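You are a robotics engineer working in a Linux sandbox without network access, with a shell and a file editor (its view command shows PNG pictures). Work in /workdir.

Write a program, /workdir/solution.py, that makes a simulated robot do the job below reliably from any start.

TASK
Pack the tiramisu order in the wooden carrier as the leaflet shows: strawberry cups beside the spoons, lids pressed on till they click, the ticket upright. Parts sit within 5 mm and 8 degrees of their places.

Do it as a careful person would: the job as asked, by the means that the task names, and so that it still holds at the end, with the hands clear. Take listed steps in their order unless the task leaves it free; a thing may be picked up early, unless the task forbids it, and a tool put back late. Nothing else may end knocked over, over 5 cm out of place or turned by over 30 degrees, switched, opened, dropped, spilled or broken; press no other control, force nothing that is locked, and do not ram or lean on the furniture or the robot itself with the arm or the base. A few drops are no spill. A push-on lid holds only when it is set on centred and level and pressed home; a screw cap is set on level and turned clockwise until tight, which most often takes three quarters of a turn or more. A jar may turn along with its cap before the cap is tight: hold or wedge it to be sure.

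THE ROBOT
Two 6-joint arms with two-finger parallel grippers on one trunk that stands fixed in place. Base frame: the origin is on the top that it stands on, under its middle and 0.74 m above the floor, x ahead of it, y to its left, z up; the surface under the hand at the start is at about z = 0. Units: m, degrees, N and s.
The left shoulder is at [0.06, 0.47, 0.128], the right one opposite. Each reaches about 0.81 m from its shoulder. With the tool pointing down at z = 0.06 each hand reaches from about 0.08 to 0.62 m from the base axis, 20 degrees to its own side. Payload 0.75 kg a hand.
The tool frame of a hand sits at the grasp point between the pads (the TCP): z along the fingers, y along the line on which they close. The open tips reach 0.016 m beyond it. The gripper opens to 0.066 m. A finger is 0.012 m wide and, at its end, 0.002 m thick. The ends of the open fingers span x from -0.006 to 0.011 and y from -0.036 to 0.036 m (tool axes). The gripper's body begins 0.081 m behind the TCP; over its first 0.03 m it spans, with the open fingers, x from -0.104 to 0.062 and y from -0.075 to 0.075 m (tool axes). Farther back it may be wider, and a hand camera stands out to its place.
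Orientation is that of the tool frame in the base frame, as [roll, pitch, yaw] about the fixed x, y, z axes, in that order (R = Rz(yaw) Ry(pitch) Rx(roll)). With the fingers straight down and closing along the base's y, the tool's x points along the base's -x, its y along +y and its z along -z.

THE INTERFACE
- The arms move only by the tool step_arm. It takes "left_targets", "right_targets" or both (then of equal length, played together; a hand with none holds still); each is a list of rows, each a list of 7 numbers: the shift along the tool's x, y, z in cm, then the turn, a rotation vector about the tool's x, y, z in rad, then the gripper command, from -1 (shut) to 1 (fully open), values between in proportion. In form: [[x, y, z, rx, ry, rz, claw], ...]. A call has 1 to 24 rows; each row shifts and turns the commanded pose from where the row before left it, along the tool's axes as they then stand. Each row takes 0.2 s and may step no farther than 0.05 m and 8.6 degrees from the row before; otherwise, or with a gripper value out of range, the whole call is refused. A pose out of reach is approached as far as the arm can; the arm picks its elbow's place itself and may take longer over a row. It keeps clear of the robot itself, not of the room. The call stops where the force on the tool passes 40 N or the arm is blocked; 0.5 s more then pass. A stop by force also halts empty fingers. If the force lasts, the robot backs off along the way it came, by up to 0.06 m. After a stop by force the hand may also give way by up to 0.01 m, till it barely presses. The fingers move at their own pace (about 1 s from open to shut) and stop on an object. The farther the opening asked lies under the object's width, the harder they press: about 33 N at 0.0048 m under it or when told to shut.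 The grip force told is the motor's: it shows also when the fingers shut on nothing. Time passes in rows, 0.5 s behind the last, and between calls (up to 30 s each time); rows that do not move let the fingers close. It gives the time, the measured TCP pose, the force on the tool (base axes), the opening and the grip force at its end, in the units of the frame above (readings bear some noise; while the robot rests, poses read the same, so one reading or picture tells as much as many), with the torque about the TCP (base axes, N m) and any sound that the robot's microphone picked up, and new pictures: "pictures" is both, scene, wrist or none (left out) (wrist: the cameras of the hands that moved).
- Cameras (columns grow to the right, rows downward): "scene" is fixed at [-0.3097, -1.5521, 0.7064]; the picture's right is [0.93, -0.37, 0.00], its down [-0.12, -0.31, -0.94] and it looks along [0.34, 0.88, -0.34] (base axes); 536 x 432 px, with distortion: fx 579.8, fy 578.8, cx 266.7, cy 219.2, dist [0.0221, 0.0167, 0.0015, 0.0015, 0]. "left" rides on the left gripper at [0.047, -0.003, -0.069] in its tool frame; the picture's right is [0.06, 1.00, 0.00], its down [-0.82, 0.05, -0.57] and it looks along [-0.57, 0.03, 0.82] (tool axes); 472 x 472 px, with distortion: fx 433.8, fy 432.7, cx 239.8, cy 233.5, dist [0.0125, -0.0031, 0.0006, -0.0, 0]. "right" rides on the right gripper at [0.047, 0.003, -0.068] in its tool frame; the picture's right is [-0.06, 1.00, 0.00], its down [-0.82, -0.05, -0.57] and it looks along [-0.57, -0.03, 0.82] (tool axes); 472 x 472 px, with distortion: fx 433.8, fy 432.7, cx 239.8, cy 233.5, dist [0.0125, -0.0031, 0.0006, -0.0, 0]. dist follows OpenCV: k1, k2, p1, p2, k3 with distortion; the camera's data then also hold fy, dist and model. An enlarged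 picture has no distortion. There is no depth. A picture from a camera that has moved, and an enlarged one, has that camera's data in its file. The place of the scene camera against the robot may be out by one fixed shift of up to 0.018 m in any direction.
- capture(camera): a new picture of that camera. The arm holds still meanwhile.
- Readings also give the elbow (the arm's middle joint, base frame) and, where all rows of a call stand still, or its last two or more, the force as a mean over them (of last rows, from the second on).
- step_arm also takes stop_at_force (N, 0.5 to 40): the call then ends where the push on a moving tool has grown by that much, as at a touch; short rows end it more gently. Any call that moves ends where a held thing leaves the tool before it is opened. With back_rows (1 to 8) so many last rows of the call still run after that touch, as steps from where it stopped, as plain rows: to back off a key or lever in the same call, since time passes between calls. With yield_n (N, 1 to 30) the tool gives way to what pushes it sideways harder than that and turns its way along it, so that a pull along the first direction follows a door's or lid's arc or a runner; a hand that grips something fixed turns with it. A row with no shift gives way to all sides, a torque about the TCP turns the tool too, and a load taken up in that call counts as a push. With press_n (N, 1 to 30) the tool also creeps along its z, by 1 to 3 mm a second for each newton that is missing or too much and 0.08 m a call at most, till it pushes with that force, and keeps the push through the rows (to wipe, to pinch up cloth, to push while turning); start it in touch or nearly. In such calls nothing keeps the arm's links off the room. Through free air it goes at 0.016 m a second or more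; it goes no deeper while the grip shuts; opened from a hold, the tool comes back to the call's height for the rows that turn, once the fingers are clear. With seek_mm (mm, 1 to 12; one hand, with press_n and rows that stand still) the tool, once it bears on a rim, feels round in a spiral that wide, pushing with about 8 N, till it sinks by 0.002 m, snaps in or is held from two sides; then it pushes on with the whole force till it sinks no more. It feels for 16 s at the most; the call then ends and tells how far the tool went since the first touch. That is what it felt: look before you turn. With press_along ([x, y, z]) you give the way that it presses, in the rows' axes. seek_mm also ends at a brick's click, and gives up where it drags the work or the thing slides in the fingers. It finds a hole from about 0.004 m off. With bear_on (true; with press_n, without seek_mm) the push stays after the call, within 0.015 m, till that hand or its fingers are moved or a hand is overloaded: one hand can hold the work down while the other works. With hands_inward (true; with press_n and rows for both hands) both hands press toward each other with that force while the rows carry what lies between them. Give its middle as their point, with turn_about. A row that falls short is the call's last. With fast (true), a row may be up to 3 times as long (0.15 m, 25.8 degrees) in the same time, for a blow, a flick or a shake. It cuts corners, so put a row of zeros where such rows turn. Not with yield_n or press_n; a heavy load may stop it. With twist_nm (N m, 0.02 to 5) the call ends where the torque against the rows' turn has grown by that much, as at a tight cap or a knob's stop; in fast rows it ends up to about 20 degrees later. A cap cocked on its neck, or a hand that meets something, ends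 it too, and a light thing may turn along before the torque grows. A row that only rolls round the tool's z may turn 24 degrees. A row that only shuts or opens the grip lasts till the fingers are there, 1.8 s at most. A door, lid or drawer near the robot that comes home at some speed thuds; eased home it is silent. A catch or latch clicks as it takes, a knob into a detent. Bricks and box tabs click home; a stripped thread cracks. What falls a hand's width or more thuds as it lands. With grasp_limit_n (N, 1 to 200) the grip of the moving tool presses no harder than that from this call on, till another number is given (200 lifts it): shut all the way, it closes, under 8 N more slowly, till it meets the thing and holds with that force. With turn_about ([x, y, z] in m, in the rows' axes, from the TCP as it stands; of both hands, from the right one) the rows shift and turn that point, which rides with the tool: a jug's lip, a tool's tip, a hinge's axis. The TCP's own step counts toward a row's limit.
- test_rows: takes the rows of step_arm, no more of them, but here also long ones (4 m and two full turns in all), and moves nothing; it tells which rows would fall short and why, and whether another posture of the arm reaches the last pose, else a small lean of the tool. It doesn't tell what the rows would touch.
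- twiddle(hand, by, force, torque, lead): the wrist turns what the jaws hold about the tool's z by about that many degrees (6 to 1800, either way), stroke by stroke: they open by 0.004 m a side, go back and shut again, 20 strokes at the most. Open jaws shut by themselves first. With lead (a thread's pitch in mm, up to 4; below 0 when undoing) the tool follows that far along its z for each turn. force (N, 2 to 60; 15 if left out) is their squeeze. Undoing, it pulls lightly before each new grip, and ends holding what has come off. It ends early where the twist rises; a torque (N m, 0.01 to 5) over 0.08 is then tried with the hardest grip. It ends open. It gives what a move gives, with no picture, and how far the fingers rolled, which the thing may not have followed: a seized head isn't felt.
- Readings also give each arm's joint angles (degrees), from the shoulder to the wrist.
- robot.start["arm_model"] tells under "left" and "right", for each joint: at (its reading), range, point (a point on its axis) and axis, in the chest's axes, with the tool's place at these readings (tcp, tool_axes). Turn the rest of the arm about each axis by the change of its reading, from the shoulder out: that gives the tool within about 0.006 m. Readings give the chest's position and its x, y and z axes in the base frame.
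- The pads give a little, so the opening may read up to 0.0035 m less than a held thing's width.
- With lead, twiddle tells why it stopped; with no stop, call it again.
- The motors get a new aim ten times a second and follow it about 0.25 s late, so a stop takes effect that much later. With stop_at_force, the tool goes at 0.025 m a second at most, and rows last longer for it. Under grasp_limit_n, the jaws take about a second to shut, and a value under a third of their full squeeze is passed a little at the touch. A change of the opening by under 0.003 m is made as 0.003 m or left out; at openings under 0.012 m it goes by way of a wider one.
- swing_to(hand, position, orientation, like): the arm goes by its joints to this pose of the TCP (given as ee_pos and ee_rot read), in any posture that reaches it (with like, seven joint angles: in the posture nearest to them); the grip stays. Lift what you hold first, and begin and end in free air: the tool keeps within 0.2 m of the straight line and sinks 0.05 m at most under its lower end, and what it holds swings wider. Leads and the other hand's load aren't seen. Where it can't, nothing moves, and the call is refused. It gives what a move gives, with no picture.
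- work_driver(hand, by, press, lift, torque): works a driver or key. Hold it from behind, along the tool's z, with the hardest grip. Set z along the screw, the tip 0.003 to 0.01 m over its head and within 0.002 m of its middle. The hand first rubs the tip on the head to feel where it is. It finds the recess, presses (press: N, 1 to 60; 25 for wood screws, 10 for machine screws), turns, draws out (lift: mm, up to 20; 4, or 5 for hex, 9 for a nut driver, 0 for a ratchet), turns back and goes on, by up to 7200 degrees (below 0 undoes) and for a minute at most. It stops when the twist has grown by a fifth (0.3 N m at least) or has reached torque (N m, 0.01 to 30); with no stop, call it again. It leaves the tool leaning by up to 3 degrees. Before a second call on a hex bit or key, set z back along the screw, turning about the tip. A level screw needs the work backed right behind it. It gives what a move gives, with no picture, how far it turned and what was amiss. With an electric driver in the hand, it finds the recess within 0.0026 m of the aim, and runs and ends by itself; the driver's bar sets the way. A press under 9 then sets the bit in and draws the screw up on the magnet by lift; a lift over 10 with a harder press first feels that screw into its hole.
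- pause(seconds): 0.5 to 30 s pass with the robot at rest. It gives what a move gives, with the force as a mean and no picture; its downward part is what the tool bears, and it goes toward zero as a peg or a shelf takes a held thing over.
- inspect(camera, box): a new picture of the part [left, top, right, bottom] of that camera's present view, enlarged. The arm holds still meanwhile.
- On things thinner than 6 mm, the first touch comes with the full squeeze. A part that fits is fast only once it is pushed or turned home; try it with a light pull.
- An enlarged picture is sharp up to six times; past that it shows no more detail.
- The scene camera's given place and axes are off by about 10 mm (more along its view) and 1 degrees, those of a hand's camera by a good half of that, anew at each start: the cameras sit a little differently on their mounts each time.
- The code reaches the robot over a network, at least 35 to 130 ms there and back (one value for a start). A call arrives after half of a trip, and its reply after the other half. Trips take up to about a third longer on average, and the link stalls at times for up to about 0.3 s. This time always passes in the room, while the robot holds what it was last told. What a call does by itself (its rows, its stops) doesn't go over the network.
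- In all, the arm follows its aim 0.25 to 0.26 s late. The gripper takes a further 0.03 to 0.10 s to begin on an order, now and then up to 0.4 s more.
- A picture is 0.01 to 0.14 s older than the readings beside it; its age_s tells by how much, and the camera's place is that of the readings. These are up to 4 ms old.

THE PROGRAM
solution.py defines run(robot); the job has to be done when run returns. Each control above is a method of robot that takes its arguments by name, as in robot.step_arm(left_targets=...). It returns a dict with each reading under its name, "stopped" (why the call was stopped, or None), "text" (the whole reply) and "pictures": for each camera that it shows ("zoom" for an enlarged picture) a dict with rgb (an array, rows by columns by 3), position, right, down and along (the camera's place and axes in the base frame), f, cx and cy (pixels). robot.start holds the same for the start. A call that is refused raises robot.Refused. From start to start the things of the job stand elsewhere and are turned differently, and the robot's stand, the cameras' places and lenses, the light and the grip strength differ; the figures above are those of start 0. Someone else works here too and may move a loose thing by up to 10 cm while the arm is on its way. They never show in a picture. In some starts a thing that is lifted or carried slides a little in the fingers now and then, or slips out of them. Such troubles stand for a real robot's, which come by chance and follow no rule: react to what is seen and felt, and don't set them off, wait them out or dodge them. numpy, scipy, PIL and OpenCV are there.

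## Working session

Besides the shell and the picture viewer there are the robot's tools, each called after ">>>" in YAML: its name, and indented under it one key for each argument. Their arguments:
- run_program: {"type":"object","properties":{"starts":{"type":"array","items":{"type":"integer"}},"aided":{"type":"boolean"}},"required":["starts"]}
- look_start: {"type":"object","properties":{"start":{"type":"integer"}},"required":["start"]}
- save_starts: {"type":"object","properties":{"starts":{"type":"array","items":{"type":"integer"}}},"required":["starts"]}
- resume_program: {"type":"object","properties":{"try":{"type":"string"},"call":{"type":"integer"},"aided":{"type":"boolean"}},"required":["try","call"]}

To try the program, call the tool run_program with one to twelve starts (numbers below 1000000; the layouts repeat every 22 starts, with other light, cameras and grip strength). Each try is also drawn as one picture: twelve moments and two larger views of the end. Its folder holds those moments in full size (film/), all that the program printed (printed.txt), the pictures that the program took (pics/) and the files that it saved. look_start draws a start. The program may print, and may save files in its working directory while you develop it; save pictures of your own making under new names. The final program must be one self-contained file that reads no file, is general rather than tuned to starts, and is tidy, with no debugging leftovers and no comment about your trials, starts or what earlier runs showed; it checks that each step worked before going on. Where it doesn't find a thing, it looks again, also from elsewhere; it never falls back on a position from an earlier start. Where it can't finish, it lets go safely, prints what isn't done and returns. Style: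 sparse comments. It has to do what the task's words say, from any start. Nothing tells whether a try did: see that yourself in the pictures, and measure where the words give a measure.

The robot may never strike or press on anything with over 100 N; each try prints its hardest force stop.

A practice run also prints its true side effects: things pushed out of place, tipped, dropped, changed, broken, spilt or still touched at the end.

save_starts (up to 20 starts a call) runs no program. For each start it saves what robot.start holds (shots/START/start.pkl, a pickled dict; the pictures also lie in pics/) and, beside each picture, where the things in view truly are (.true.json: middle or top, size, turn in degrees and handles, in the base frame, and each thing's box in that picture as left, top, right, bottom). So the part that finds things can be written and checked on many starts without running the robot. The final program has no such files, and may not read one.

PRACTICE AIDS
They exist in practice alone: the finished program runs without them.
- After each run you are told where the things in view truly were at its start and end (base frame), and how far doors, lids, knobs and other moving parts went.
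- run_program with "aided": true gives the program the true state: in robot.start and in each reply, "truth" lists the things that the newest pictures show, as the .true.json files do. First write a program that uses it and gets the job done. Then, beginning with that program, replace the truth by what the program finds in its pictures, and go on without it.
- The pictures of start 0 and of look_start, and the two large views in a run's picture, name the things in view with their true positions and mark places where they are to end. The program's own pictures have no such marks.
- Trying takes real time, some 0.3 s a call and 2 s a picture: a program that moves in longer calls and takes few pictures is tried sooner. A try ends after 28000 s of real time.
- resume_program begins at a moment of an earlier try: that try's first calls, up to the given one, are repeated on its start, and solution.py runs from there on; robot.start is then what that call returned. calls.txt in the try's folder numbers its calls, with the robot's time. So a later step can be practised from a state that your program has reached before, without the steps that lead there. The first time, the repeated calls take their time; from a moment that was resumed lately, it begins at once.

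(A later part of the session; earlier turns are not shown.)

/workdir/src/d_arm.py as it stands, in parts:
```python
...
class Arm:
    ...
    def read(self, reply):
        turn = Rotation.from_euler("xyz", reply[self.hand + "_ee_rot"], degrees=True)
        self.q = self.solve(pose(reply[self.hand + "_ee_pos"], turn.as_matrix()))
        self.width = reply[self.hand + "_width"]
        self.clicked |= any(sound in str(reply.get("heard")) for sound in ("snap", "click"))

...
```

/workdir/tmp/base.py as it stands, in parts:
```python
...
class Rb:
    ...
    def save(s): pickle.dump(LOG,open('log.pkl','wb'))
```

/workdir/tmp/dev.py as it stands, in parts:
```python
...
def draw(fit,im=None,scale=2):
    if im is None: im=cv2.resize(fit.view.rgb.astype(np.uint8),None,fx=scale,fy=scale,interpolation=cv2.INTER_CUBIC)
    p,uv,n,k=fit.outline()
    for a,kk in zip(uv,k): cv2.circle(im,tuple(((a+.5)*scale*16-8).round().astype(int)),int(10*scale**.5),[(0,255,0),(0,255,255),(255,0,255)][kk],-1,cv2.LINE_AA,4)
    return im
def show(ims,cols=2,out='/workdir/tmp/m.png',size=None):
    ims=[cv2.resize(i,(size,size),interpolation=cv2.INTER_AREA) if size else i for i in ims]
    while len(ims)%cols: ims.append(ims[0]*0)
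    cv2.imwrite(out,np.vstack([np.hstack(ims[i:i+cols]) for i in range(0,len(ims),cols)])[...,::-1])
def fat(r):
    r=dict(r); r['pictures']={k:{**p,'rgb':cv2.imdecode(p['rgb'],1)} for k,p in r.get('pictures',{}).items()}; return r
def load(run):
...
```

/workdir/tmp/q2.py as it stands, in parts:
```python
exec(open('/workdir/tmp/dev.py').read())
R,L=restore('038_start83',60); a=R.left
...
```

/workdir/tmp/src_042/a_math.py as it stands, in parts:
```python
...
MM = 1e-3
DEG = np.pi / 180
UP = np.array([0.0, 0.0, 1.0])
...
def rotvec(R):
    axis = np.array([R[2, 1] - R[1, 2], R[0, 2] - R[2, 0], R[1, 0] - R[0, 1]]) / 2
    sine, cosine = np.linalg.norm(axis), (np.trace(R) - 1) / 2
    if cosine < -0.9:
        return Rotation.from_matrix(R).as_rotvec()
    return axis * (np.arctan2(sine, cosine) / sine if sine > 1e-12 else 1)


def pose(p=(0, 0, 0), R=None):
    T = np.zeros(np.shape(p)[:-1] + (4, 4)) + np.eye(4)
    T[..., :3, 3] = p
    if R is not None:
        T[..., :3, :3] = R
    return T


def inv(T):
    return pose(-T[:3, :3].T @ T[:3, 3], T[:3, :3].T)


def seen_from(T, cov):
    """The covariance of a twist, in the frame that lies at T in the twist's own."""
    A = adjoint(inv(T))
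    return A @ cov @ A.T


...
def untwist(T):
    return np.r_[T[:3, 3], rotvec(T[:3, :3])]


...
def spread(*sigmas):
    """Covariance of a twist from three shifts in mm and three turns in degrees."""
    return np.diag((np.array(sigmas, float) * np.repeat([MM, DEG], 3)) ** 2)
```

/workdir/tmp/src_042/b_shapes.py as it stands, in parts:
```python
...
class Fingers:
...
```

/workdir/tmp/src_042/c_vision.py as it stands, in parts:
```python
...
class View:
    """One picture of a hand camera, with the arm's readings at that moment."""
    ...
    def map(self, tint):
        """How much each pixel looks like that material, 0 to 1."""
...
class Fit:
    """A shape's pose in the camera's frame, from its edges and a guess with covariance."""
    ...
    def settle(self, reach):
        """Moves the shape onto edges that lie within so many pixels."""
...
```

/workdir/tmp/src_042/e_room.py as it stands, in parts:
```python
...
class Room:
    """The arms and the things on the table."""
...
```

>>> run_program:
  starts: [100,101,102,103,104,105,106,107,108,109,1210,2311]

```text
start 100: the program ran to its end; ended at 1071 s after 758 calls; force stops 0; side effects: none; picture: runs/043_start100/film.png
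truly, at the start (base frame, m): wooden dessert carrier middle [0.308, 0.069, 0.02], turned -98.0 degrees; ice pack middle [0.393, 0.576, 0.012], turned 10.0 degrees; card pot holder middle [0.291, 0.362, 0.029], turned -95.0 degrees; coffee tiramisu cup middle [0.11, -0.005, 0.03], turned 3.0 degrees; strawberry tiramisu cup middle [0.236, -0.111, 0.03], turned -73.0 degrees; coffee tiramisu cup middle [0.476, -0.049, 0.03], turned -150.0 degrees; strawberry tiramisu cup middle [0.273, -0.267, 0.03], turned 6.0 degrees; wooden dessert spoon middle [0.503, 0.465, 0.053], turned -90.0 degrees; wooden dessert spoon middle [0.503, 0.425, 0.053], turned -90.0 degrees; wooden dessert spoon middle [0.497, 0.385, 0.053], turned -90.0 degrees; wooden dessert spoon middle [0.503, 0.345, 0.053], turned -90.0 degrees; order ticket middle [0.502, 0.265, 0.049], turned -90.0 degrees; domed lid middle [0.198, -0.424, 0.008], turned -161.0 degrees; domed lid middle [0.407, -0.374, 0.008], turned -81.0 degrees; domed lid middle [0.435, -0.183, 0.008], turned -82.0 degrees; domed lid middle [0.499, -0.292, 0.008], turned -82.0 degrees
truly, at the end (base frame, m): wooden dessert carrier middle [0.308, 0.069, 0.02], turned -98.0 degrees; ice pack middle [0.303, 0.08, 0.017], turned -98.0 degrees; card pot holder middle [0.302, 0.081, 0.06], turned -98.0 degrees; coffee tiramisu cup middle [0.355, 0.118, 0.035], turned -22.0 degrees; strawberry tiramisu cup middle [0.249, 0.044, 0.035], turned -96.0 degrees; coffee tiramisu cup middle [0.259, 0.129, 0.035], turned -128.0 degrees; strawberry tiramisu cup middle [0.344, 0.032, 0.035], turned -33.0 degrees; wooden dessert spoon middle [0.35, -0.038, 0.055], turned -98.0 degrees; wooden dessert spoon middle [0.305, -0.032, 0.055], turned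 -98.0 degrees; wooden dessert spoon middle [0.27, -0.027, 0.055], turned -98.0 degrees; wooden dessert spoon middle [0.229, -0.021, 0.055], turned -98.0 degrees; order ticket middle [0.404, 0.066, 0.063], turned -98.0 degrees; domed lid middle [0.259, 0.129, 0.066], turned 58.0 degrees; domed lid middle [0.344, 0.032, 0.066], turned 14.0 degrees; domed lid middle [0.249, 0.044, 0.066], turned -75.0 degrees; domed lid middle [0.355, 0.118, 0.066], turned -118.0 degrees

start 101: the program ran to its end; ended at 1053 s after 786 calls; force stops 0; side effects: none; picture: runs/043_start101/film.png
truly, at the start (base frame, m): wooden dessert carrier middle [0.395, 0.071, 0.02], turned -74.0 degrees; ice pack middle [0.318, 0.546, 0.012], turned -143.0 degrees; card pot holder middle [0.257, 0.345, 0.029], turned 64.0 degrees; coffee tiramisu cup middle [0.155, -0.049, 0.03], turned 12.0 degrees; strawberry tiramisu cup middle [0.268, -0.137, 0.03], turned -47.0 degrees; coffee tiramisu cup middle [0.366, -0.158, 0.03], turned -10.0 degrees; strawberry tiramisu cup middle [0.298, -0.234, 0.03], turned -86.0 degrees; wooden dessert spoon middle [0.503, 0.465, 0.053], turned -90.0 degrees; wooden dessert spoon middle [0.503, 0.425, 0.053], turned -90.0 degrees; wooden dessert spoon middle [0.497, 0.385, 0.053], turned -90.0 degrees; wooden dessert spoon middle [0.503, 0.345, 0.053], turned -90.0 degrees; order ticket middle [0.502, 0.265, 0.049], turned -90.0 degrees; domed lid middle [0.13, -0.335, 0.008], turned 103.0 degrees; domed lid middle [0.326, -0.367, 0.008], turned 117.0 degrees; domed lid middle [0.463, -0.169, 0.008], turned -76.0 degrees; domed lid middle [0.488, -0.306, 0.008], turned 78.0 degrees
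truly, at the end (base frame, m): wooden dessert carrier middle [0.396, 0.071, 0.02], turned -74.0 degrees; card pot holder middle [0.387, 0.08, 0.06], turned 106.0 degrees; strawberry tiramisu cup middle [0.444, 0.054, 0.035], turned 13.0 degrees; coffee tiramisu cup middle [0.33, 0.108, 0.035], turned -38.0 degrees; strawberry tiramisu cup middle [0.352, 0.027, 0.035], turned -70.0 degrees; wooden dessert spoon middle [0.356, -0.044, 0.055], turned -74.0 degrees; wooden dessert spoon middle [0.399, -0.032, 0.055], turned -74.0 degrees; wooden dessert spoon middle [0.438, -0.02, 0.055], turned -74.0 degrees; order ticket middle [0.485, 0.107, 0.063], turned -74.0 degrees; domed lid middle [0.33, 0.108, 0.066], turned -103.0 degrees; domed lid middle [0.42, 0.132, 0.066], turned 58.0 degrees; domed lid middle [0.444, 0.054, 0.066], turned -136.0 degrees; domed lid middle [0.352, 0.027, 0.066], turned 124.0 degrees; bread tray middle [0.255, -0.81, 0.015], turned -90.0 degrees

start 102: the program ran to its end; ended at 71 s after 49 calls; force stops 0; side effects: none; picture: runs/043_start102/film.png
truly, at the start (base frame, m): wooden dessert carrier middle [0.369, 0.067, 0.02], turned -94.0 degrees; ice pack middle [0.2, 0.587, 0.012], turned -66.0 degrees; card pot holder middle [0.314, 0.359, 0.029], turned 30.0 degrees; coffee tiramisu cup middle [0.201, -0.055, 0.03], turned 109.0 degrees; strawberry tiramisu cup middle [0.129, -0.186, 0.03], turned -99.0 degrees; coffee tiramisu cup middle [0.388, -0.126, 0.03], turned -2.0 degrees; strawberry tiramisu cup middle [0.204, -0.227, 0.03], turned -86.0 degrees; wooden dessert spoon middle [0.502, 0.465, 0.053], turned -90.0 degrees; wooden dessert spoon middle [0.502, 0.425, 0.053], turned -90.0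 degrees; wooden dessert spoon middle [0.497, 0.385, 0.053], turned -90.0 degrees; wooden dessert spoon middle [0.502, 0.345, 0.053], turned -90.0 degrees; order ticket middle [0.501, 0.265, 0.049], turned -90.0 degrees; domed lid middle [0.195, -0.386, 0.008], turned -170.0 degrees; domed lid middle [0.388, -0.363, 0.008], turned -94.0 degrees; domed lid middle [0.46, -0.115, 0.008], turned -87.0 degrees; domed lid middle [0.414, -0.213, 0.008], turned 13.0 degrees
truly, at the end (base frame, m): wooden dessert carrier middle [0.369, 0.067, 0.02], turned -94.0 degrees; ice pack middle [0.2, 0.587, 0.012], turned -66.0 degrees; card pot holder middle [0.314, 0.359, 0.029], turned 30.0 degrees; coffee tiramisu cup middle [0.201, -0.055, 0.03], turned 109.0 degrees; strawberry tiramisu cup middle [0.129, -0.186, 0.03], turned -99.0 degrees; coffee tiramisu cup middle [0.388, -0.126, 0.03], turned -2.0 degrees; strawberry tiramisu cup middle [0.204, -0.227, 0.03], turned -86.0 degrees; wooden dessert spoon middle [0.502, 0.465, 0.053], turned -90.0 degrees; wooden dessert spoon middle [0.502, 0.425, 0.053], turned -90.0 degrees; wooden dessert spoon middle [0.497, 0.385, 0.053], turned -90.0 degrees; wooden dessert spoon middle [0.502, 0.345, 0.053], turned -90.0 degrees; order ticket middle [0.501, 0.265, 0.049], turned -90.0 degrees; domed lid middle [0.195, -0.386, 0.008], turned -170.0 degrees; domed lid middle [0.388, -0.363, 0.008], turned -94.0 degrees; domed lid middle [0.46, -0.115, 0.008], turned -87.0 degrees; domed lid middle [0.414, -0.213, 0.008], turned 13.0 degrees
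Stopped, as the cameras don't find their fingers and the carrier. Not packed: ice pack, pot holder, strawberry cup, strawberry cup, coffee cup, coffee cup, lid, lid, lid, lid, spoon, spoon, spoon, spoon, ticket.

start 103: the program ran to its end; ended at 1157 s after 888 calls; force stops 0; side effects: none; picture: runs/043_start103/film.png
truly, at the start (base frame, m): wooden dessert carrier middle [0.377, 0.056, 0.02], turned 79.0 degrees; ice pack middle [0.415, 0.505, 0.012], turned 118.0 degrees; card pot holder middle [0.305, 0.306, 0.029], turned -97.0 degrees; coffee tiramisu cup middle [0.203, -0.064, 0.03], turned -59.0 degrees; strawberry tiramisu cup middle [0.184, -0.16, 0.03], turned -98.0 degrees; coffee tiramisu cup middle [0.334, -0.136, 0.03], turned -26.0 degrees; strawberry tiramisu cup middle [0.341, -0.237, 0.03], turned 51.0 degrees; wooden dessert spoon middle [0.502, 0.465, 0.053], turned -90.0 degrees; wooden dessert spoon middle [0.502, 0.425, 0.053], turned -90.0 degrees; wooden dessert spoon middle [0.497, 0.385, 0.053], turned -90.0 degrees; wooden dessert spoon middle [0.502, 0.345, 0.053], turned -90.0 degrees; order ticket middle [0.501, 0.265, 0.049], turned -90.0 degrees; domed lid middle [0.173, -0.31, 0.008], turned 5.0 degrees; domed lid middle [0.391, -0.391, 0.008], turned 150.0 degrees; domed lid middle [0.455, -0.132, 0.008], turned 76.0 degrees; domed lid middle [0.461, -0.256, 0.008], turned -62.0 degrees
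truly, at the end (base frame, m): wooden dessert carrier middle [0.377, 0.057, 0.02], turned 79.0 degrees; ice pack middle [0.381, 0.046, 0.017], turned 79.0 degrees; card pot holder middle [0.383, 0.047, 0.06], turned -101.0 degrees; coffee tiramisu cup middle [0.327, 0.014, 0.035], turned -114.0 degrees; strawberry tiramisu cup middle [0.438, 0.078, 0.035], turned -19.0 degrees; coffee tiramisu cup middle [0.423, -0.002, 0.035], turned -66.0 degrees; strawberry tiramisu cup middle [0.344, 0.097, 0.035], turned -6.0 degrees; wooden dessert spoon middle [0.342, 0.165, 0.055], turned -101.0 degrees; wooden dessert spoon middle [0.384, 0.158, 0.055], turned -101.0 degrees; wooden dessert spoon middle [0.42, 0.15, 0.055], turned -101.0 degrees; wooden dessert spoon middle [0.464, 0.142, 0.055], turned -101.0 degrees; order ticket middle [0.283, 0.064, 0.063], turned 79.0 degrees; domed lid middle [0.423, -0.002, 0.066], turned 115.0 degrees; domed lid middle [0.327, 0.014, 0.066], turned 171.0 degrees; domed lid middle [0.344, 0.097, 0.066], turned 64.0 degrees; domed lid middle [0.438, 0.078, 0.066], turned -118.0 degrees

start 104: the program ran to its end; ended at 1180 s after 818 calls; force stops 0; side effects: none; picture: runs/043_start104/film.png
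truly, at the start (base frame, m): wooden dessert carrier middle [0.306, 0.12, 0.02], turned -81.0 degrees; ice pack middle [0.25, 0.564, 0.012], turned 126.0 degrees; card pot holder middle [0.29, 0.369, 0.029], turned -166.0 degrees; coffee tiramisu cup middle [0.141, -0.01, 0.03], turned 167.0 degrees; strawberry tiramisu cup middle [0.055, -0.123, 0.03], turned 65.0 degrees; coffee tiramisu cup middle [0.302, -0.097, 0.03], turned 9.0 degrees; strawberry tiramisu cup middle [0.164, -0.218, 0.03], turned 68.0 degrees; wooden dessert spoon middle [0.452, 0.465, 0.053], turned -90.0 degrees; wooden dessert spoon middle [0.452, 0.425, 0.053], turned -90.0 degrees; wooden dessert spoon middle [0.447, 0.385, 0.053], turned -90.0 degrees; wooden dessert spoon middle [0.452, 0.345, 0.053], turned -90.0 degrees; order ticket middle [0.451, 0.265, 0.049], turned -90.0 degrees; domed lid middle [0.035, -0.271, 0.008], turned 99.0 degrees; domed lid middle [0.305, -0.266, 0.008], turned 82.0 degrees; domed lid middle [0.421, -0.197, 0.008], turned -13.0 degrees; domed lid middle [0.423, -0.306, 0.008], turned 115.0 degrees
truly, at the end (base frame, m): wooden dessert carrier middle [0.27, 0.07, 0.02], turned -81.0 degrees; card pot holder middle [0.261, 0.079, 0.06], turned 100.0 degrees; coffee tiramisu cup middle [0.301, 0.131, 0.035], turned 178.0 degrees; strawberry tiramisu cup middle [0.22, 0.03, 0.035], turned 60.0 degrees; coffee tiramisu cup middle [0.205, 0.113, 0.035], turned 19.0 degrees; strawberry tiramisu cup middle [0.317, 0.048, 0.035], turned 19.0 degrees; wooden dessert spoon middle [0.337, -0.022, 0.055], turned -81.0 degrees; wooden dessert spoon middle [0.302, -0.026, 0.055], turned -81.0 degrees; wooden dessert spoon middle [0.262, -0.033, 0.055], turned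 -80.0 degrees; wooden dessert spoon middle [0.218, -0.04, 0.055], turned -81.0 degrees; order ticket middle [0.363, 0.096, 0.063], turned -81.0 degrees; domed lid middle [0.205, 0.113, 0.066], turned 140.0 degrees; domed lid middle [0.22, 0.03, 0.066], turned 93.0 degrees; domed lid middle [0.301, 0.131, 0.066], turned -51.0 degrees; domed lid middle [0.317, 0.048, 0.066], turned 110.0 degrees; bread tray middle [0.205, -0.81, 0.015], turned -90.0 degrees

start 105: the program ran to its end; ended at 1210 s after 884 calls; force stops 0; side effects: none; picture: runs/043_start105/film.png
truly, at the start (base frame, m): wooden dessert carrier middle [0.411, -0.024, 0.02], turned -94.0 degrees; ice pack middle [0.255, 0.421, 0.012], turned 89.0 degrees; card pot holder middle [0.227, 0.228, 0.029], turned -176.0 degrees; coffee tiramisu cup middle [0.224, -0.178, 0.03], turned 129.0 degrees; strawberry tiramisu cup middle [0.242, -0.302, 0.03], turned 100.0 degrees; coffee tiramisu cup middle [0.362, -0.227, 0.03], turned 48.0 degrees; strawberry tiramisu cup middle [0.338, -0.334, 0.03], turned 41.0 degrees; wooden dessert spoon middle [0.502, 0.365, 0.053], turned -90.0 degrees; wooden dessert spoon middle [0.502, 0.325, 0.053], turned -90.0 degrees; wooden dessert spoon middle [0.497, 0.285, 0.053], turned -90.0 degrees; wooden dessert spoon middle [0.503, 0.245, 0.053], turned -90.0 degrees; order ticket middle [0.502, 0.165, 0.049], turned -90.0 degrees; domed lid middle [0.155, -0.271, 0.008], turned -99.0 degrees; domed lid middle [0.209, -0.432, 0.008], turned -71.0 degrees; domed lid middle [0.449, -0.216, 0.008], turned -107.0 degrees; domed lid middle [0.434, -0.369, 0.008], turned -124.0 degrees
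truly, at the end (base frame, m): wooden dessert carrier middle [0.411, -0.024, 0.02], turned -94.0 degrees; card pot holder middle [0.406, -0.014, 0.06], turned 86.0 degrees; coffee tiramisu cup middle [0.361, 0.032, 0.035], turned 94.0 degrees; strawberry tiramisu cup middle [0.449, -0.06, 0.035], turned 66.0 degrees; coffee tiramisu cup middle [0.458, 0.026, 0.035], turned 14.0 degrees; strawberry tiramisu cup middle [0.354, -0.054, 0.035], turned 37.0 degrees; wooden dessert spoon middle [0.34, -0.119, 0.055], turned -94.0 degrees; wooden dessert spoon middle [0.379, -0.122, 0.055], turned -94.0 degrees; wooden dessert spoon middle [0.419, -0.126, 0.055], turned 86.0 degrees; wooden dessert spoon middle [0.459, -0.129, 0.055], turned -94.0 degrees; order ticket middle [0.504, -0.022, 0.062], turned -94.0 degrees; domed lid middle [0.458, 0.026, 0.066], turned 166.0 degrees; domed lid middle [0.361, 0.032, 0.066], turned 91.0 degrees; domed lid middle [0.354, -0.054, 0.066], turned -95.0 degrees; domed lid middle [0.449, -0.06, 0.066], turned -113.0 degrees

start 106: the program ran to its end; ended at 1029 s after 789 calls; force stops 0; side effects: none; picture: runs/043_start106/film.png
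truly, at the start (base frame, m): wooden dessert carrier middle [0.313, -0.028, 0.02], turned -88.0 degrees; ice pack middle [0.299, 0.442, 0.012], turned -137.0 degrees; card pot holder middle [0.152, 0.224, 0.029], turned -21.0 degrees; coffee tiramisu cup middle [0.243, -0.256, 0.03], turned 180.0 degrees; strawberry tiramisu cup middle [0.093, -0.324, 0.03], turned 66.0 degrees; coffee tiramisu cup middle [0.356, -0.21, 0.03], turned 179.0 degrees; strawberry tiramisu cup middle [0.34, -0.283, 0.03], turned 15.0 degrees; wooden dessert spoon middle [0.503, 0.365, 0.053], turned -90.0 degrees; wooden dessert spoon middle [0.503, 0.325, 0.053], turned -90.0 degrees; wooden dessert spoon middle [0.497, 0.285, 0.053], turned -90.0 degrees; wooden dessert spoon middle [0.503, 0.245, 0.053], turned -90.0 degrees; order ticket middle [0.502, 0.165, 0.049], turned -90.0 degrees; domed lid middle [0.236, -0.452, 0.008], turned -157.0 degrees; domed lid middle [0.435, -0.506, 0.008], turned 39.0 degrees; domed lid middle [0.458, -0.249, 0.008], turned -89.0 degrees; domed lid middle [0.411, -0.378, 0.008], turned 59.0 degrees
truly, at the end (base frame, m): wooden dessert carrier middle [0.313, -0.027, 0.02], turned -88.0 degrees; ice pack middle [0.307, -0.017, 0.017], turned 92.0 degrees; card pot holder middle [0.305, -0.018, 0.06], turned -88.0 degrees; coffee tiramisu cup middle [0.352, 0.028, 0.035], turned 168.0 degrees; strawberry tiramisu cup middle [0.259, -0.062, 0.035], turned 24.0 degrees; coffee tiramisu cup middle [0.255, 0.022, 0.035], turned 152.0 degrees; strawberry tiramisu cup middle [0.355, -0.056, 0.035], turned 4.0 degrees; wooden dessert spoon middle [0.248, -0.129, 0.055], turned -88.0 degrees; wooden dessert spoon middle [0.368, -0.125, 0.055],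 turned -87.0 degrees; wooden dessert spoon middle [0.293, -0.128, 0.055], turned -88.0 degrees; wooden dessert spoon middle [0.328, -0.127, 0.055], turned -88.0 degrees; order ticket middle [0.408, -0.015, 0.063], turned -88.0 degrees; domed lid middle [0.255, 0.022, 0.066], turned -107.0 degrees; domed lid middle [0.352, 0.028, 0.066], turned 89.0 degrees; domed lid middle [0.259, -0.062, 0.066], turned -71.0 degrees; domed lid middle [0.355, -0.056, 0.066], turned 77.0 degrees

start 107: the program ran to its end; ended at 1092 s after 797 calls; force stops 0; side effects: none; picture: runs/043_start107/film.png
truly, at the start (base frame, m): wooden dessert carrier middle [0.335, 0.094, 0.02], turned -117.0 degrees; ice pack middle [0.293, 0.548, 0.012], turned -177.0 degrees; card pot holder middle [0.259, 0.366, 0.029], turned 170.0 degrees; coffee tiramisu cup middle [0.149, -0.147, 0.03], turned -90.0 degrees; strawberry tiramisu cup middle [0.204, -0.294, 0.03], turned -164.0 degrees; coffee tiramisu cup middle [0.264, -0.107, 0.03], turned -36.0 degrees; strawberry tiramisu cup middle [0.295, -0.215, 0.03], turned 21.0 degrees; wooden dessert spoon middle [0.502, 0.465, 0.053], turned -90.0 degrees; wooden dessert spoon middle [0.502, 0.425, 0.053], turned -90.0 degrees; wooden dessert spoon middle [0.497, 0.385, 0.053], turned -90.0 degrees; wooden dessert spoon middle [0.502, 0.345, 0.053], turned -90.0 degrees; order ticket middle [0.501, 0.265, 0.049], turned -90.0 degrees; domed lid middle [0.198, -0.433, 0.008], turned -91.0 degrees; domed lid middle [0.422, -0.415, 0.008], turned 5.0 degrees; domed lid middle [0.474, -0.147, 0.008], turned 50.0 degrees; domed lid middle [0.567, -0.292, 0.008], turned -51.0 degrees
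truly, at the end (base frame, m): wooden dessert carrier middle [0.335, 0.094, 0.02], turned -117.0 degrees; card pot holder middle [0.334, 0.106, 0.06], turned 63.0 degrees; coffee tiramisu cup middle [0.31, 0.166, 0.035], turned -71.0 degrees; strawberry tiramisu cup middle [0.357, 0.048, 0.035], turned -100.0 degrees; coffee tiramisu cup middle [0.396, 0.121, 0.035], turned 12.0 degrees; strawberry tiramisu cup middle [0.272, 0.092, 0.035], turned 25.0 degrees; wooden dessert spoon middle [0.334, -0.019, 0.055], turned -117.0 degrees; wooden dessert spoon middle [0.303, -0.002, 0.055], turned -117.0 degrees; wooden dessert spoon middle [0.264, 0.019, 0.055], turned -117.0 degrees; wooden dessert spoon middle [0.232, 0.035, 0.055], turned -117.0 degrees; order ticket middle [0.425, 0.058, 0.063], turned -117.0 degrees; domed lid middle [0.31, 0.166, 0.066], turned 136.0 degrees; domed lid middle [0.396, 0.121, 0.066], turned 141.0 degrees; domed lid middle [0.272, 0.092, 0.066], turned 55.0 degrees; domed lid middle [0.357, 0.048, 0.066], turned 28.0 degrees; bread tray middle [0.255, -0.81, 0.015], turned -90.0 degrees

start 108: the program ran to its end; ended at 1084 s after 779 calls; force stops 0; side effects: none; picture: runs/043_start108/film.png
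truly, at the start (base frame, m): wooden dessert carrier middle [0.26, -0.026, 0.02], turned -93.0 degrees; ice pack middle [0.262, 0.482, 0.012], turned -151.0 degrees; card pot holder middle [0.263, 0.243, 0.029], turned -116.0 degrees; coffee tiramisu cup middle [0.043, -0.136, 0.03], turned -123.0 degrees; strawberry tiramisu cup middle [0.145, -0.294, 0.03], turned -60.0 degrees; coffee tiramisu cup middle [0.312, -0.194, 0.03], turned -12.0 degrees; strawberry tiramisu cup middle [0.189, -0.201, 0.03], turned 121.0 degrees; wooden dessert spoon middle [0.453, 0.415, 0.053], turned -90.0 degrees; wooden dessert spoon middle [0.453, 0.375, 0.053], turned -90.0 degrees; wooden dessert spoon middle [0.447, 0.335, 0.053], turned -90.0 degrees; wooden dessert spoon middle [0.453, 0.295, 0.053], turned -90.0 degrees; order ticket middle [0.452, 0.215, 0.049], turned -90.0 degrees; domed lid middle [0.274, -0.341, 0.008], turned -175.0 degrees; domed lid middle [0.38, -0.454, 0.008], turned 85.0 degrees; domed lid middle [0.401, -0.243, 0.008], turned -128.0 degrees; domed lid middle [0.49, -0.372, 0.008], turned -79.0 degrees
truly, at the end (base frame, m): wooden dessert carrier middle [0.26, -0.026, 0.02], turned -93.0 degrees; ice pack middle [0.253, -0.015, 0.017], turned 87.0 degrees; card pot holder middle [0.252, -0.016, 0.06], turned -93.0 degrees; coffee tiramisu cup middle [0.208, 0.029, 0.035], turned -156.0 degrees; strawberry tiramisu cup middle [0.201, -0.055, 0.035], turned -92.0 degrees; coffee tiramisu cup middle [0.302, 0.024, 0.035], turned -16.0 degrees; strawberry tiramisu cup middle [0.299, -0.06, 0.035], turned 75.0 degrees; wooden dessert spoon middle [0.19, -0.124, 0.055], turned -93.0 degrees; wooden dessert spoon middle [0.231, -0.126, 0.055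], turned -93.0 degrees; wooden dessert spoon middle [0.27, -0.125, 0.055], turned -93.0 degrees; wooden dessert spoon middle [0.311, -0.129, 0.055], turned -93.0 degrees; order ticket middle [0.356, -0.02, 0.063], turned -92.0 degrees; domed lid middle [0.201, -0.055, 0.066], turned -164.0 degrees; domed lid middle [0.302, 0.024, 0.066], turned 127.0 degrees; domed lid middle [0.208, 0.029, 0.066], turned -26.0 degrees; domed lid middle [0.299, -0.06, 0.066], turned -24.0 degrees

start 109: the program ran to its end; ended at 1076 s after 792 calls; force stops 0; side effects: none; picture: runs/043_start109/film.png
truly, at the start (base frame, m): wooden dessert carrier middle [0.312, 0.084, 0.02], turned -97.0 degrees; ice pack middle [0.395, 0.571, 0.012], turned 103.0 degrees; card pot holder middle [0.295, 0.334, 0.029], turned -80.0 degrees; coffee tiramisu cup middle [0.201, -0.091, 0.03], turned -168.0 degrees; strawberry tiramisu cup middle [0.116, -0.112, 0.03], turned 80.0 degrees; coffee tiramisu cup middle [0.364, -0.118, 0.03], turned 170.0 degrees; strawberry tiramisu cup middle [0.233, -0.166, 0.03], turned -6.0 degrees; wooden dessert spoon middle [0.502, 0.465, 0.053], turned -90.0 degrees; wooden dessert spoon middle [0.502, 0.425, 0.053], turned -90.0 degrees; wooden dessert spoon middle [0.497, 0.385, 0.053], turned -90.0 degrees; wooden dessert spoon middle [0.502, 0.345, 0.053], turned -90.0 degrees; order ticket middle [0.501, 0.265, 0.049], turned -90.0 degrees; domed lid middle [0.11, -0.291, 0.008], turned 53.0 degrees; domed lid middle [0.366, -0.305, 0.008], turned 140.0 degrees; domed lid middle [0.465, -0.095, 0.008], turned -45.0 degrees; domed lid middle [0.425, -0.215, 0.008], turned -85.0 degrees
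truly, at the end (base frame, m): wooden dessert carrier middle [0.312, 0.084, 0.02], turned -97.0 degrees; ice pack middle [0.307, 0.096, 0.017], turned 83.0 degrees; card pot holder middle [0.306, 0.096, 0.06], turned -97.0 degrees; coffee tiramisu cup middle [0.357, 0.132, 0.035], turned -115.0 degrees; strawberry tiramisu cup middle [0.252, 0.059, 0.035], turned 29.0 degrees; strawberry tiramisu cup middle [0.35, 0.048, 0.035], turned 49.0 degrees; wooden dessert spoon middle [0.271, -0.011, 0.055], turned -97.0 degrees; wooden dessert spoon middle [0.232, -0.006, 0.055], turned -97.0 degrees; order ticket middle [0.41, 0.083, 0.062], turned -97.0 degrees; domed lid middle [0.252, 0.059, 0.066], turned 165.0 degrees; domed lid middle [0.35, 0.048, 0.066], turned 20.0 degrees; domed lid middle [0.357, 0.132, 0.066], turned -150.0 degrees; bread tray middle [0.255, -0.81, 0.015], turned -90.0 degrees

start 1210: the program ran to its end; ended at 1047 s after 781 calls; force stops 0; side effects: none; picture: runs/043_start1210/film.png
truly, at the start (base frame, m): wooden dessert carrier middle [0.331, 0.049, 0.02], turned -90.0 degrees; card pot holder middle [0.279, 0.31, 0.029], turned 170.0 degrees; strawberry tiramisu cup middle [0.238, -0.121, 0.03], turned 66.0 degrees; coffee tiramisu cup middle [0.345, -0.115, 0.03], turned -39.0 degrees; strawberry tiramisu cup middle [0.335, -0.212, 0.03], turned -148.0 degrees; wooden dessert spoon middle [0.503, 0.465, 0.053], turned -90.0 degrees; wooden dessert spoon middle [0.503, 0.425, 0.053], turned -90.0 degrees; wooden dessert spoon middle [0.497, 0.385, 0.053], turned -90.0 degrees; wooden dessert spoon middle [0.503, 0.345, 0.053], turned -90.0 degrees; order ticket middle [0.502, 0.265, 0.049], turned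 -90.0 degrees; domed lid middle [0.193, -0.303, 0.008], turned 133.0 degrees; domed lid middle [0.433, -0.426, 0.008], turned -30.0 degrees; domed lid middle [0.444, -0.148, 0.008], turned -82.0 degrees; domed lid middle [0.469, -0.259, 0.008], turned -108.0 degrees; leaflet middle [0.62, -0.023, 0.133], turned -90.0 degrees
truly, at the end (base frame, m): wooden dessert carrier middle [0.331, 0.049, 0.02], turned -90.0 degrees; ice pack middle [0.324, 0.06, 0.017], turned 90.0 degrees; card pot holder middle [0.323, 0.06, 0.06], turned 90.0 degrees; strawberry tiramisu cup middle [0.274, 0.017, 0.035], turned 38.0 degrees; coffee tiramisu cup middle [0.277, 0.101, 0.035], turned -53.0 degrees; strawberry tiramisu cup middle [0.373, 0.018, 0.035], turned 169.0 degrees; wooden dessert spoon middle [0.307, -0.053, 0.055], turned -90.0 degrees; wooden dessert spoon middle [0.268, -0.052, 0.055], turned -90.0 degrees; wooden dessert spoon middle [0.342, -0.05, 0.055], turned -90.0 degrees; wooden dessert spoon middle [0.387, -0.051, 0.055], turned -90.0 degrees; order ticket middle [0.427, 0.06, 0.063], turned -89.0 degrees; domed lid middle [0.277, 0.101, 0.066], turned -68.0 degrees; domed lid middle [0.371, 0.104, 0.066], turned 31.0 degrees; domed lid middle [0.274, 0.017, 0.066], turned -82.0 degrees; domed lid middle [0.373, 0.018, 0.066], turned -121.0 degrees

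start 2311: the program ran to its end; ended at 1143 s after 827 calls; force stops 0; side effects: none; picture: runs/043_start2311/film.png
truly, at the start (base frame, m): wooden dessert carrier middle [0.36, 0.069, 0.02], turned -175.0 degrees; ice pack middle [0.267, 0.539, 0.012], turned -97.0 degrees; card pot holder middle [0.27, 0.315, 0.029], turned -103.0 degrees; coffee tiramisu cup middle [0.14, -0.035, 0.03], turned -154.0 degrees; strawberry tiramisu cup middle [0.187, -0.237, 0.03], turned 122.0 degrees; coffee tiramisu cup middle [0.331, -0.115, 0.03], turned 14.0 degrees; strawberry tiramisu cup middle [0.304, -0.22, 0.03], turned 91.0 degrees; wooden dessert spoon middle [0.502, 0.465, 0.053], turned -90.0 degrees; wooden dessert spoon middle [0.502, 0.425, 0.053], turned -90.0 degrees; wooden dessert spoon middle [0.497, 0.385, 0.053], turned -90.0 degrees; wooden dessert spoon middle [0.502, 0.345, 0.053], turned -90.0 degrees; order ticket middle [0.501, 0.265, 0.049], turned -90.0 degrees; domed lid middle [0.24, -0.373, 0.008], turned 111.0 degrees; domed lid middle [0.367, -0.368, 0.008], turned 106.0 degrees; domed lid middle [0.447, -0.129, 0.008], turned 115.0 degrees; domed lid middle [0.422, -0.229, 0.008], turned -13.0 degrees
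truly, at the end (base frame, m): wooden dessert carrier middle [0.36, 0.069, 0.02], turned -175.0 degrees; card pot holder middle [0.369, 0.078, 0.06], turned 5.0 degrees; coffee tiramisu cup middle [0.416, 0.035, 0.035], turned -105.0 degrees; coffee tiramisu cup middle [0.407, 0.131, 0.035], turned 23.0 degrees; strawberry tiramisu cup middle [0.332, 0.025, 0.035], turned 110.0 degrees; wooden dessert spoon middle [0.265, 0.005, 0.055], turned -175.0 degrees; wooden dessert spoon middle [0.262, 0.045, 0.055], turned -175.0 degrees; wooden dessert spoon middle [0.258, 0.085, 0.055], turned -175.0 degrees; wooden dessert spoon middle [0.255, 0.124, 0.055], turned -175.0 degrees; order ticket middle [0.377, -0.023, 0.063], turned -175.0 degrees; domed lid middle [0.332, 0.025, 0.066], turned 146.0 degrees; domed lid middle [0.407, 0.131, 0.066], turned -175.0 degrees; domed lid middle [0.416, 0.035, 0.066], turned -10.0 degrees; bread tray middle [0.255, -0.81, 0.015], turned -90.0 degrees
```

```bash
cd /workdir && ls runs/043_start102/pics/*.png | wc -l && python3 - <<'E'
import glob,os
from PIL import Image, ImageDraw
ps=sorted([p for p in glob.glob('runs/043_start102/pics/*.png') if 'scene' not in p],key=lambda p:int(os.path.basename(p).split('_')[0]))
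S=260; M=Image.new('RGB',(S*6,S*((len(ps)+5)//6)))
for i,p in enumerate(ps):
    im=Image.open(p).convert('RGB').resize((S,S),Image.LANCZOS); ImageDraw.Draw(im).text((4,4),os.path.basename(p),fill=(0,255,0)); M.paste(im,(S*(i%6),S*(i//6)))
M.save('tmp/m.png')
E
cat tmp/dev.py | head -60; ls runs/043_start102
```

```text
27
import sys,pickle,glob,json,os,time
G=globals()
for f in sorted(glob.glob('/workdir/src/*.py')): exec(compile(open(f).read(),f,'exec'),G)
np.set_printoptions(suppress=True,precision=2,linewidth=200)
def wrap(a): return (a+np.pi)%(2*np.pi)-np.pi
U=np.repeat([1000,1/DEG],3)
def draw(fit,im=None,scale=2):
    if im is None: im=cv2.resize(fit.view.rgb.astype(np.uint8),None,fx=scale,fy=scale,interpolation=cv2.INTER_CUBIC)
    p,uv,n,k=fit.outline()
    for a,kk in zip(uv,k): cv2.circle(im,tuple(((a+.5)*scale*16-8).round().astype(int)),int(10*scale**.5),[(0,255,0),(0,255,255),(255,0,255)][kk],-1,cv2.LINE_AA,4)
    return im
def show(ims,cols=2,out='/workdir/tmp/m.png',size=None):
    ims=[cv2.resize(i,(size,size),interpolation=cv2.INTER_AREA) if size else i for i in ims]
    while len(ims)%cols: ims.append(ims[0]*0)
    cv2.imwrite(out,np.vstack([np.hstack(ims[i:i+cols]) for i in range(0,len(ims),cols)])[...,::-1])
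def fat(r):
    r=dict(r); r['pictures']={k:{**p,'rgb':cv2.imdecode(p['rgb'],1)} for k,p in r.get('pictures',{}).items()}; return r
def load(run):
    d=glob.glob(f'/workdir/runs/{run}')[0]; L=pickle.load(open(d+'/log.pkl','rb'))
    class Rb: start=fat(L[0][2])
    R=Room(Rb); V=[]
    for i,(n,k,r) in enumerate(L):
        for a in R.arms:
            if a.hand+'_ee_pos' in r: a.read(r)
            if i and a.hand in r['pictures']: v=View(fat(r)['pictures'][a.hand],a); v.i=i; V.append(v)
    for a in R.arms: find_mount(a,[v for v in V if v.arm is a][:6])
    for v in V: v.develop()
    R.truth=json.load(open(d+'/truth.json')) if os.path.exists(d+'/truth.json') else None
    return R,V,L
def truthT(t):
    n=t['name']; T=flat(*t['centre'][:2],t['yaw']*DEG)
    if 'carrier' in n: T=T@pose((-.01,-.007,0))
    if 'spoon' in n or 'ticket' in n: T=raised(T,.006)
    return T
NAMES={'carrier':'carrier','ice pack':'ice','pot holder':'holder','strawberry cup':'straw','coffee cup':'coffee','lid':'lid','spoon':'spoon','ticket':'ticket'}
def layout(S):
    class Rb: start=pickle.load(open(f'/workdir/shots/{S}/start.pkl','rb'))
    R=Room(Rb); tr={}
    for f in sorted(glob.glob(f'/workdir/shots/{S}/pics/*.true.json')):
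        for t in json.load(open(f))['things']: tr[(t['name'],tuple(t['centre']))]=t
    tr=list(tr.values())
    for th in R.things:
        c=[t for t in tr if NAMES.get(th.kind.name,'??') in t['name']]
        if c: th.T=truthT(c[0]); tr.remove(c[0])
    tk=R.all_of(TICKET)[0].T; R.rack.T=flat(round(tk[0,3],2),tk[1,3]+.0855)
    x=R.rack.T[0,3]; R.leaflet.T=flat(x+.032,R.rack.T[1,3]-.35)@pose((-.005,0,0),about(1,27*DEG))
    for a in R.arms: a.q=a.angles(outlook(a,*PARKED))
    return R
def restore(run,call=None):
    d=glob.glob(f'/workdir/runs/{run}')[0]; L=pickle.load(open(d+'/log.pkl','rb')); S=pickle.load(open(d+'/states.pkl','rb'))
    class Rb: start=fat(L[0][2])
    R=Room(Rb); k=max(i for i in S if call is None or i<=call); st=pickle.loads(S[k])
    for a,s in zip(R.arms,st['arms']): vars(a).update(s)
    for t,s in zip(R.things,st['things']): vars(t).update({**s,'base':None if s['base'] is None else R.things[s['base']]})
    return R,L
calls.txt
film
film.png
pics
printed.txt
solution.py
```

View /workdir/tmp/m.png

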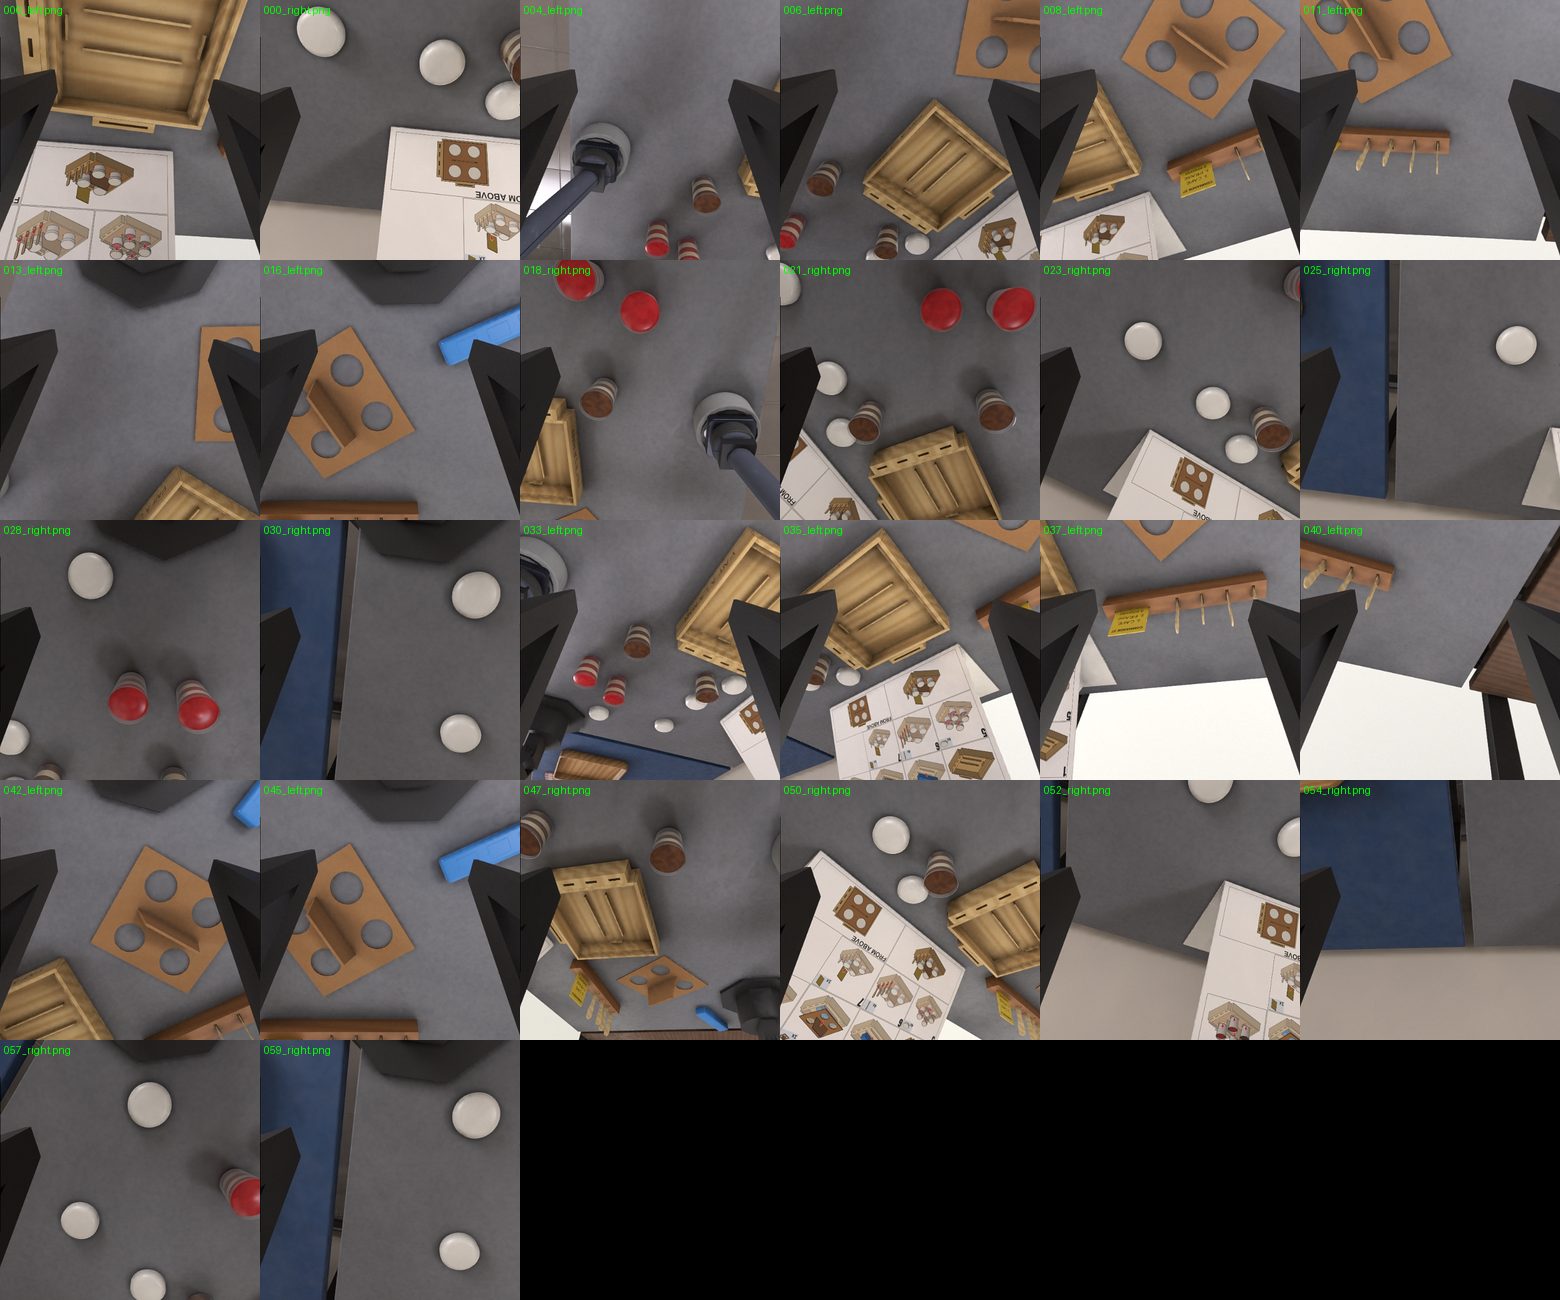

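```bash
cd /workdir && cat runs/043_start102/pics/$(ls runs/043_start102/pics | grep json | sed -n 5p); echo; head -8 runs/043_start102/calls.txt | cut -c1-200
```

```text
{"position": [0.1807, 0.2699, 0.3858], "right": [0.8141, 0.5805, 0.0128], "down": [0.5217, -0.7411, 0.4227], "along": [0.2548, -0.3374, -0.9062], "f": 433.8, "cx": 239.8, "cy": 233.5, "fy": 432.7, "dist": [0.0125, -0.0031, 0.0006, -0.0, 0], "model": "radial", "age_s": 0.032}
1 2.6 s step_arm
2 6.4 s step_arm
3 6.5 s capture
4 8.8 s step_arm
5 8.8 s capture
6 11.1 s step_arm
7 11.2 s capture
8 13.5 s step_arm
```

```bash
cd /workdir && cat runs/043_start102/pics/000_right.json; echo; cat runs/043_start102/pics/000_left.json; echo; ls shots | tr '\n' ' '; ls runs | wc -l; ls runs/*/log.pkl | wc -l
```

```text
{"position": [0.2833, -0.2536, 0.3211], "right": [0.0632, 0.998, -0.0044], "down": [0.8218, -0.0495, 0.5676], "along": [0.5662, -0.0394, -0.8233], "f": 433.8, "cx": 239.8, "cy": 233.5, "fy": 432.7, "dist": [0.0125, -0.0031, 0.0006, -0.0, 0], "model": "radial", "age_s": 0.023}
{"position": [0.2999, 0.0711, 0.2876], "right": [-0.0577, 0.9983, 0.0123], "down": [0.821, 0.0404, 0.5695], "along": [0.568, 0.043, -0.8219], "f": 433.8, "cx": 239.8, "cy": 233.5, "fy": 432.7, "dist": [0.0125, -0.0031, 0.0006, -0.0, 0], "model": "radial", "age_s": 0.016}
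0 1 10 11 12 13 14 15 16 17 18 19 2 20 21 3 4 5 6 7 8 9 164
143
```

>>> save_starts:
  starts: [102]

```text
shots/102: start.pkl, pics/000_scene.true.json, pics/000_right.true.json, pics/000_left.true.json
```

```bash
cd /workdir && cat > tmp/y1.py <<'E'
exec(open('/workdir/tmp/dev.py').read())
class Rb: start=pickle.load(open('/workdir/shots/102/start.pkl','rb'))
R=Room(Rb); ims=[]
for a in R.arms:
    print(a.hand,'told mount',a.mount[:3,3]*1e3, rotvec(a.mount[:3,:3])/DEG, a.width)
    ps=sorted(glob.glob(f'/workdir/runs/043_start102/pics/*_{a.hand}.png'))[1:]
    rgb=np.mean([cv2.imread(p)[...,::-1] for p in ps],0)
    view=View({**Rb.start['pictures'][a.hand],'rgb':rgb},a); view.free[2:-2,3:-2]=True
    told=a.mount; cov=seen_from(inv(told),spread(6,6,6,.35,.35,.35))
    f0=Fit(view,Fingers(view.width),inv(told),cov); ims.append(draw(f0,scale=1))
    fits=[Fit(view,Fingers(view.width),inv(told@pose(UP*d*MM)),cov).settle(70) for d in (0,-6,6,-12,12)]
    for f in fits: print('  ',round(f.support,2),f.count,untwist(inv(told)@inv(f.M))*U)
    ims.append(draw(max(fits,key=lambda f:f.support),scale=1)); ims.append((np.dstack([view.map('dark')]*3)*255).astype(np.uint8))
show(ims,3)
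E
python3 tmp/y1.py
cat > tmp/y2.py <<'E'
exec(open('/workdir/tmp/dev.py').read())
rows={}
for d in sorted(glob.glob('/workdir/runs/*/fits.pkl')):
    S=int(d.split('start')[1].split('/')[0])
    if S in rows or int(d.split('/')[3][:3])<28: continue
    try:
        F=pickle.load(open(d,'rb')); L=pickle.load(open(d.replace('fits','log'),'rb'))
    except Exception as e: continue
    class Rb: start=fat(L[0][2])
    R=Room(Rb); out=[]
    for a in R.arms:
        m=[f['mount'] for f in F if f['hand']==a.hand]
        if m: out.append(untwist(inv(a.mount)@m[-1])*U)
    if len(out)==2: rows[S]=out
A=np.array(list(rows.values())).reshape(-1,6); print(len(rows)); print('mean',A.mean(0),'sd',A.std(0),'max',np.abs(A).max(0))
n=np.linalg.norm(A[:,:3],axis=1); print(np.sort(n).round(1))
E
python3 tmp/y2.py
```

```text
left told mount [ 47.16  -3.63 -68.02] [-28.06 -26.42  83.55] 0.0659
   1.0 107 [ 0.01  6.71 -7.79 -0.12  0.02 -0.15]
   1.0 107 [ 0.02  6.72 -7.79 -0.11  0.02 -0.15]
   0.54 46 [ 0.43 -3.61  2.78 -0.05 -0.05 -0.08]
   1.0 107 [ 0.02  6.72 -7.8  -0.11  0.02 -0.15]
   1.0 107 [ 0.01  6.69 -7.78 -0.12  0.02 -0.15]
right told mount [ 47.3   2.1 -67.5] [-26.83 -28.52  90.2 ] 0.0659
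   0.34 29 [ 4.72 -0.79  1.62 -0.05  0.07  0.07]
   0.31 30 [ 6.94 -0.49 -4.26 -0.04  0.08  0.07]
   0.38 28 [ 2.53 -1.07  7.43 -0.04  0.06  0.08]
   0.32 32 [ 8.67 -0.31 -8.95 -0.05  0.11  0.03]
   0.49 28 [-0.06 -1.42 14.3  -0.03  0.04  0.07]
71
mean [-0.44  1.49 -1.42 -0.05  0.03 -0.01] sd [3.55 3.25 7.09 0.17 0.21 0.3 ] max [10.5   7.83 24.14  0.46  0.54  0.7 ]
[ 1.8  2.8  2.9  3.1  3.2  3.3  3.5  3.8  3.8  4.   4.   4.2  4.2  4.3  4.3  4.4  4.4  4.4  4.5  4.5  4.5  4.5  4.5  4.7  4.7  4.7  4.7  4.7  4.8  4.9  5.   5.   5.   5.1  5.2  5.4  5.4  5.6  5.6
  5.6  5.8  5.9  5.9  6.   6.   6.   6.1  6.1  6.1  6.1  6.2  6.4  6.4  6.4  6.4  6.4  6.5  6.5  6.5  6.5  6.6  6.6  6.7  6.7  6.8  6.8  7.   7.   7.   7.1  7.1  7.1  7.1  7.2  7.2  7.4  7.4  7.4
  7.5  7.5  7.5  7.6  7.6  7.7  7.7  7.7  7.7  7.9  7.9  7.9  8.1  8.1  8.1  8.3  8.5  8.5  8.6  8.8  9.   9.   9.1  9.4  9.5  9.6  9.6  9.7  9.8  9.9 10.  10.  10.2 10.2 10.5 10.5 10.6 10.8 10.9
 11.  11.2 11.2 11.3 11.9 12.1 12.2 12.2 12.4 12.6 12.6 12.8 13.1 13.6 13.7 14.3 14.9 15.3 16.1 16.1 16.7 16.8 18.8 22.2 24.5]
```

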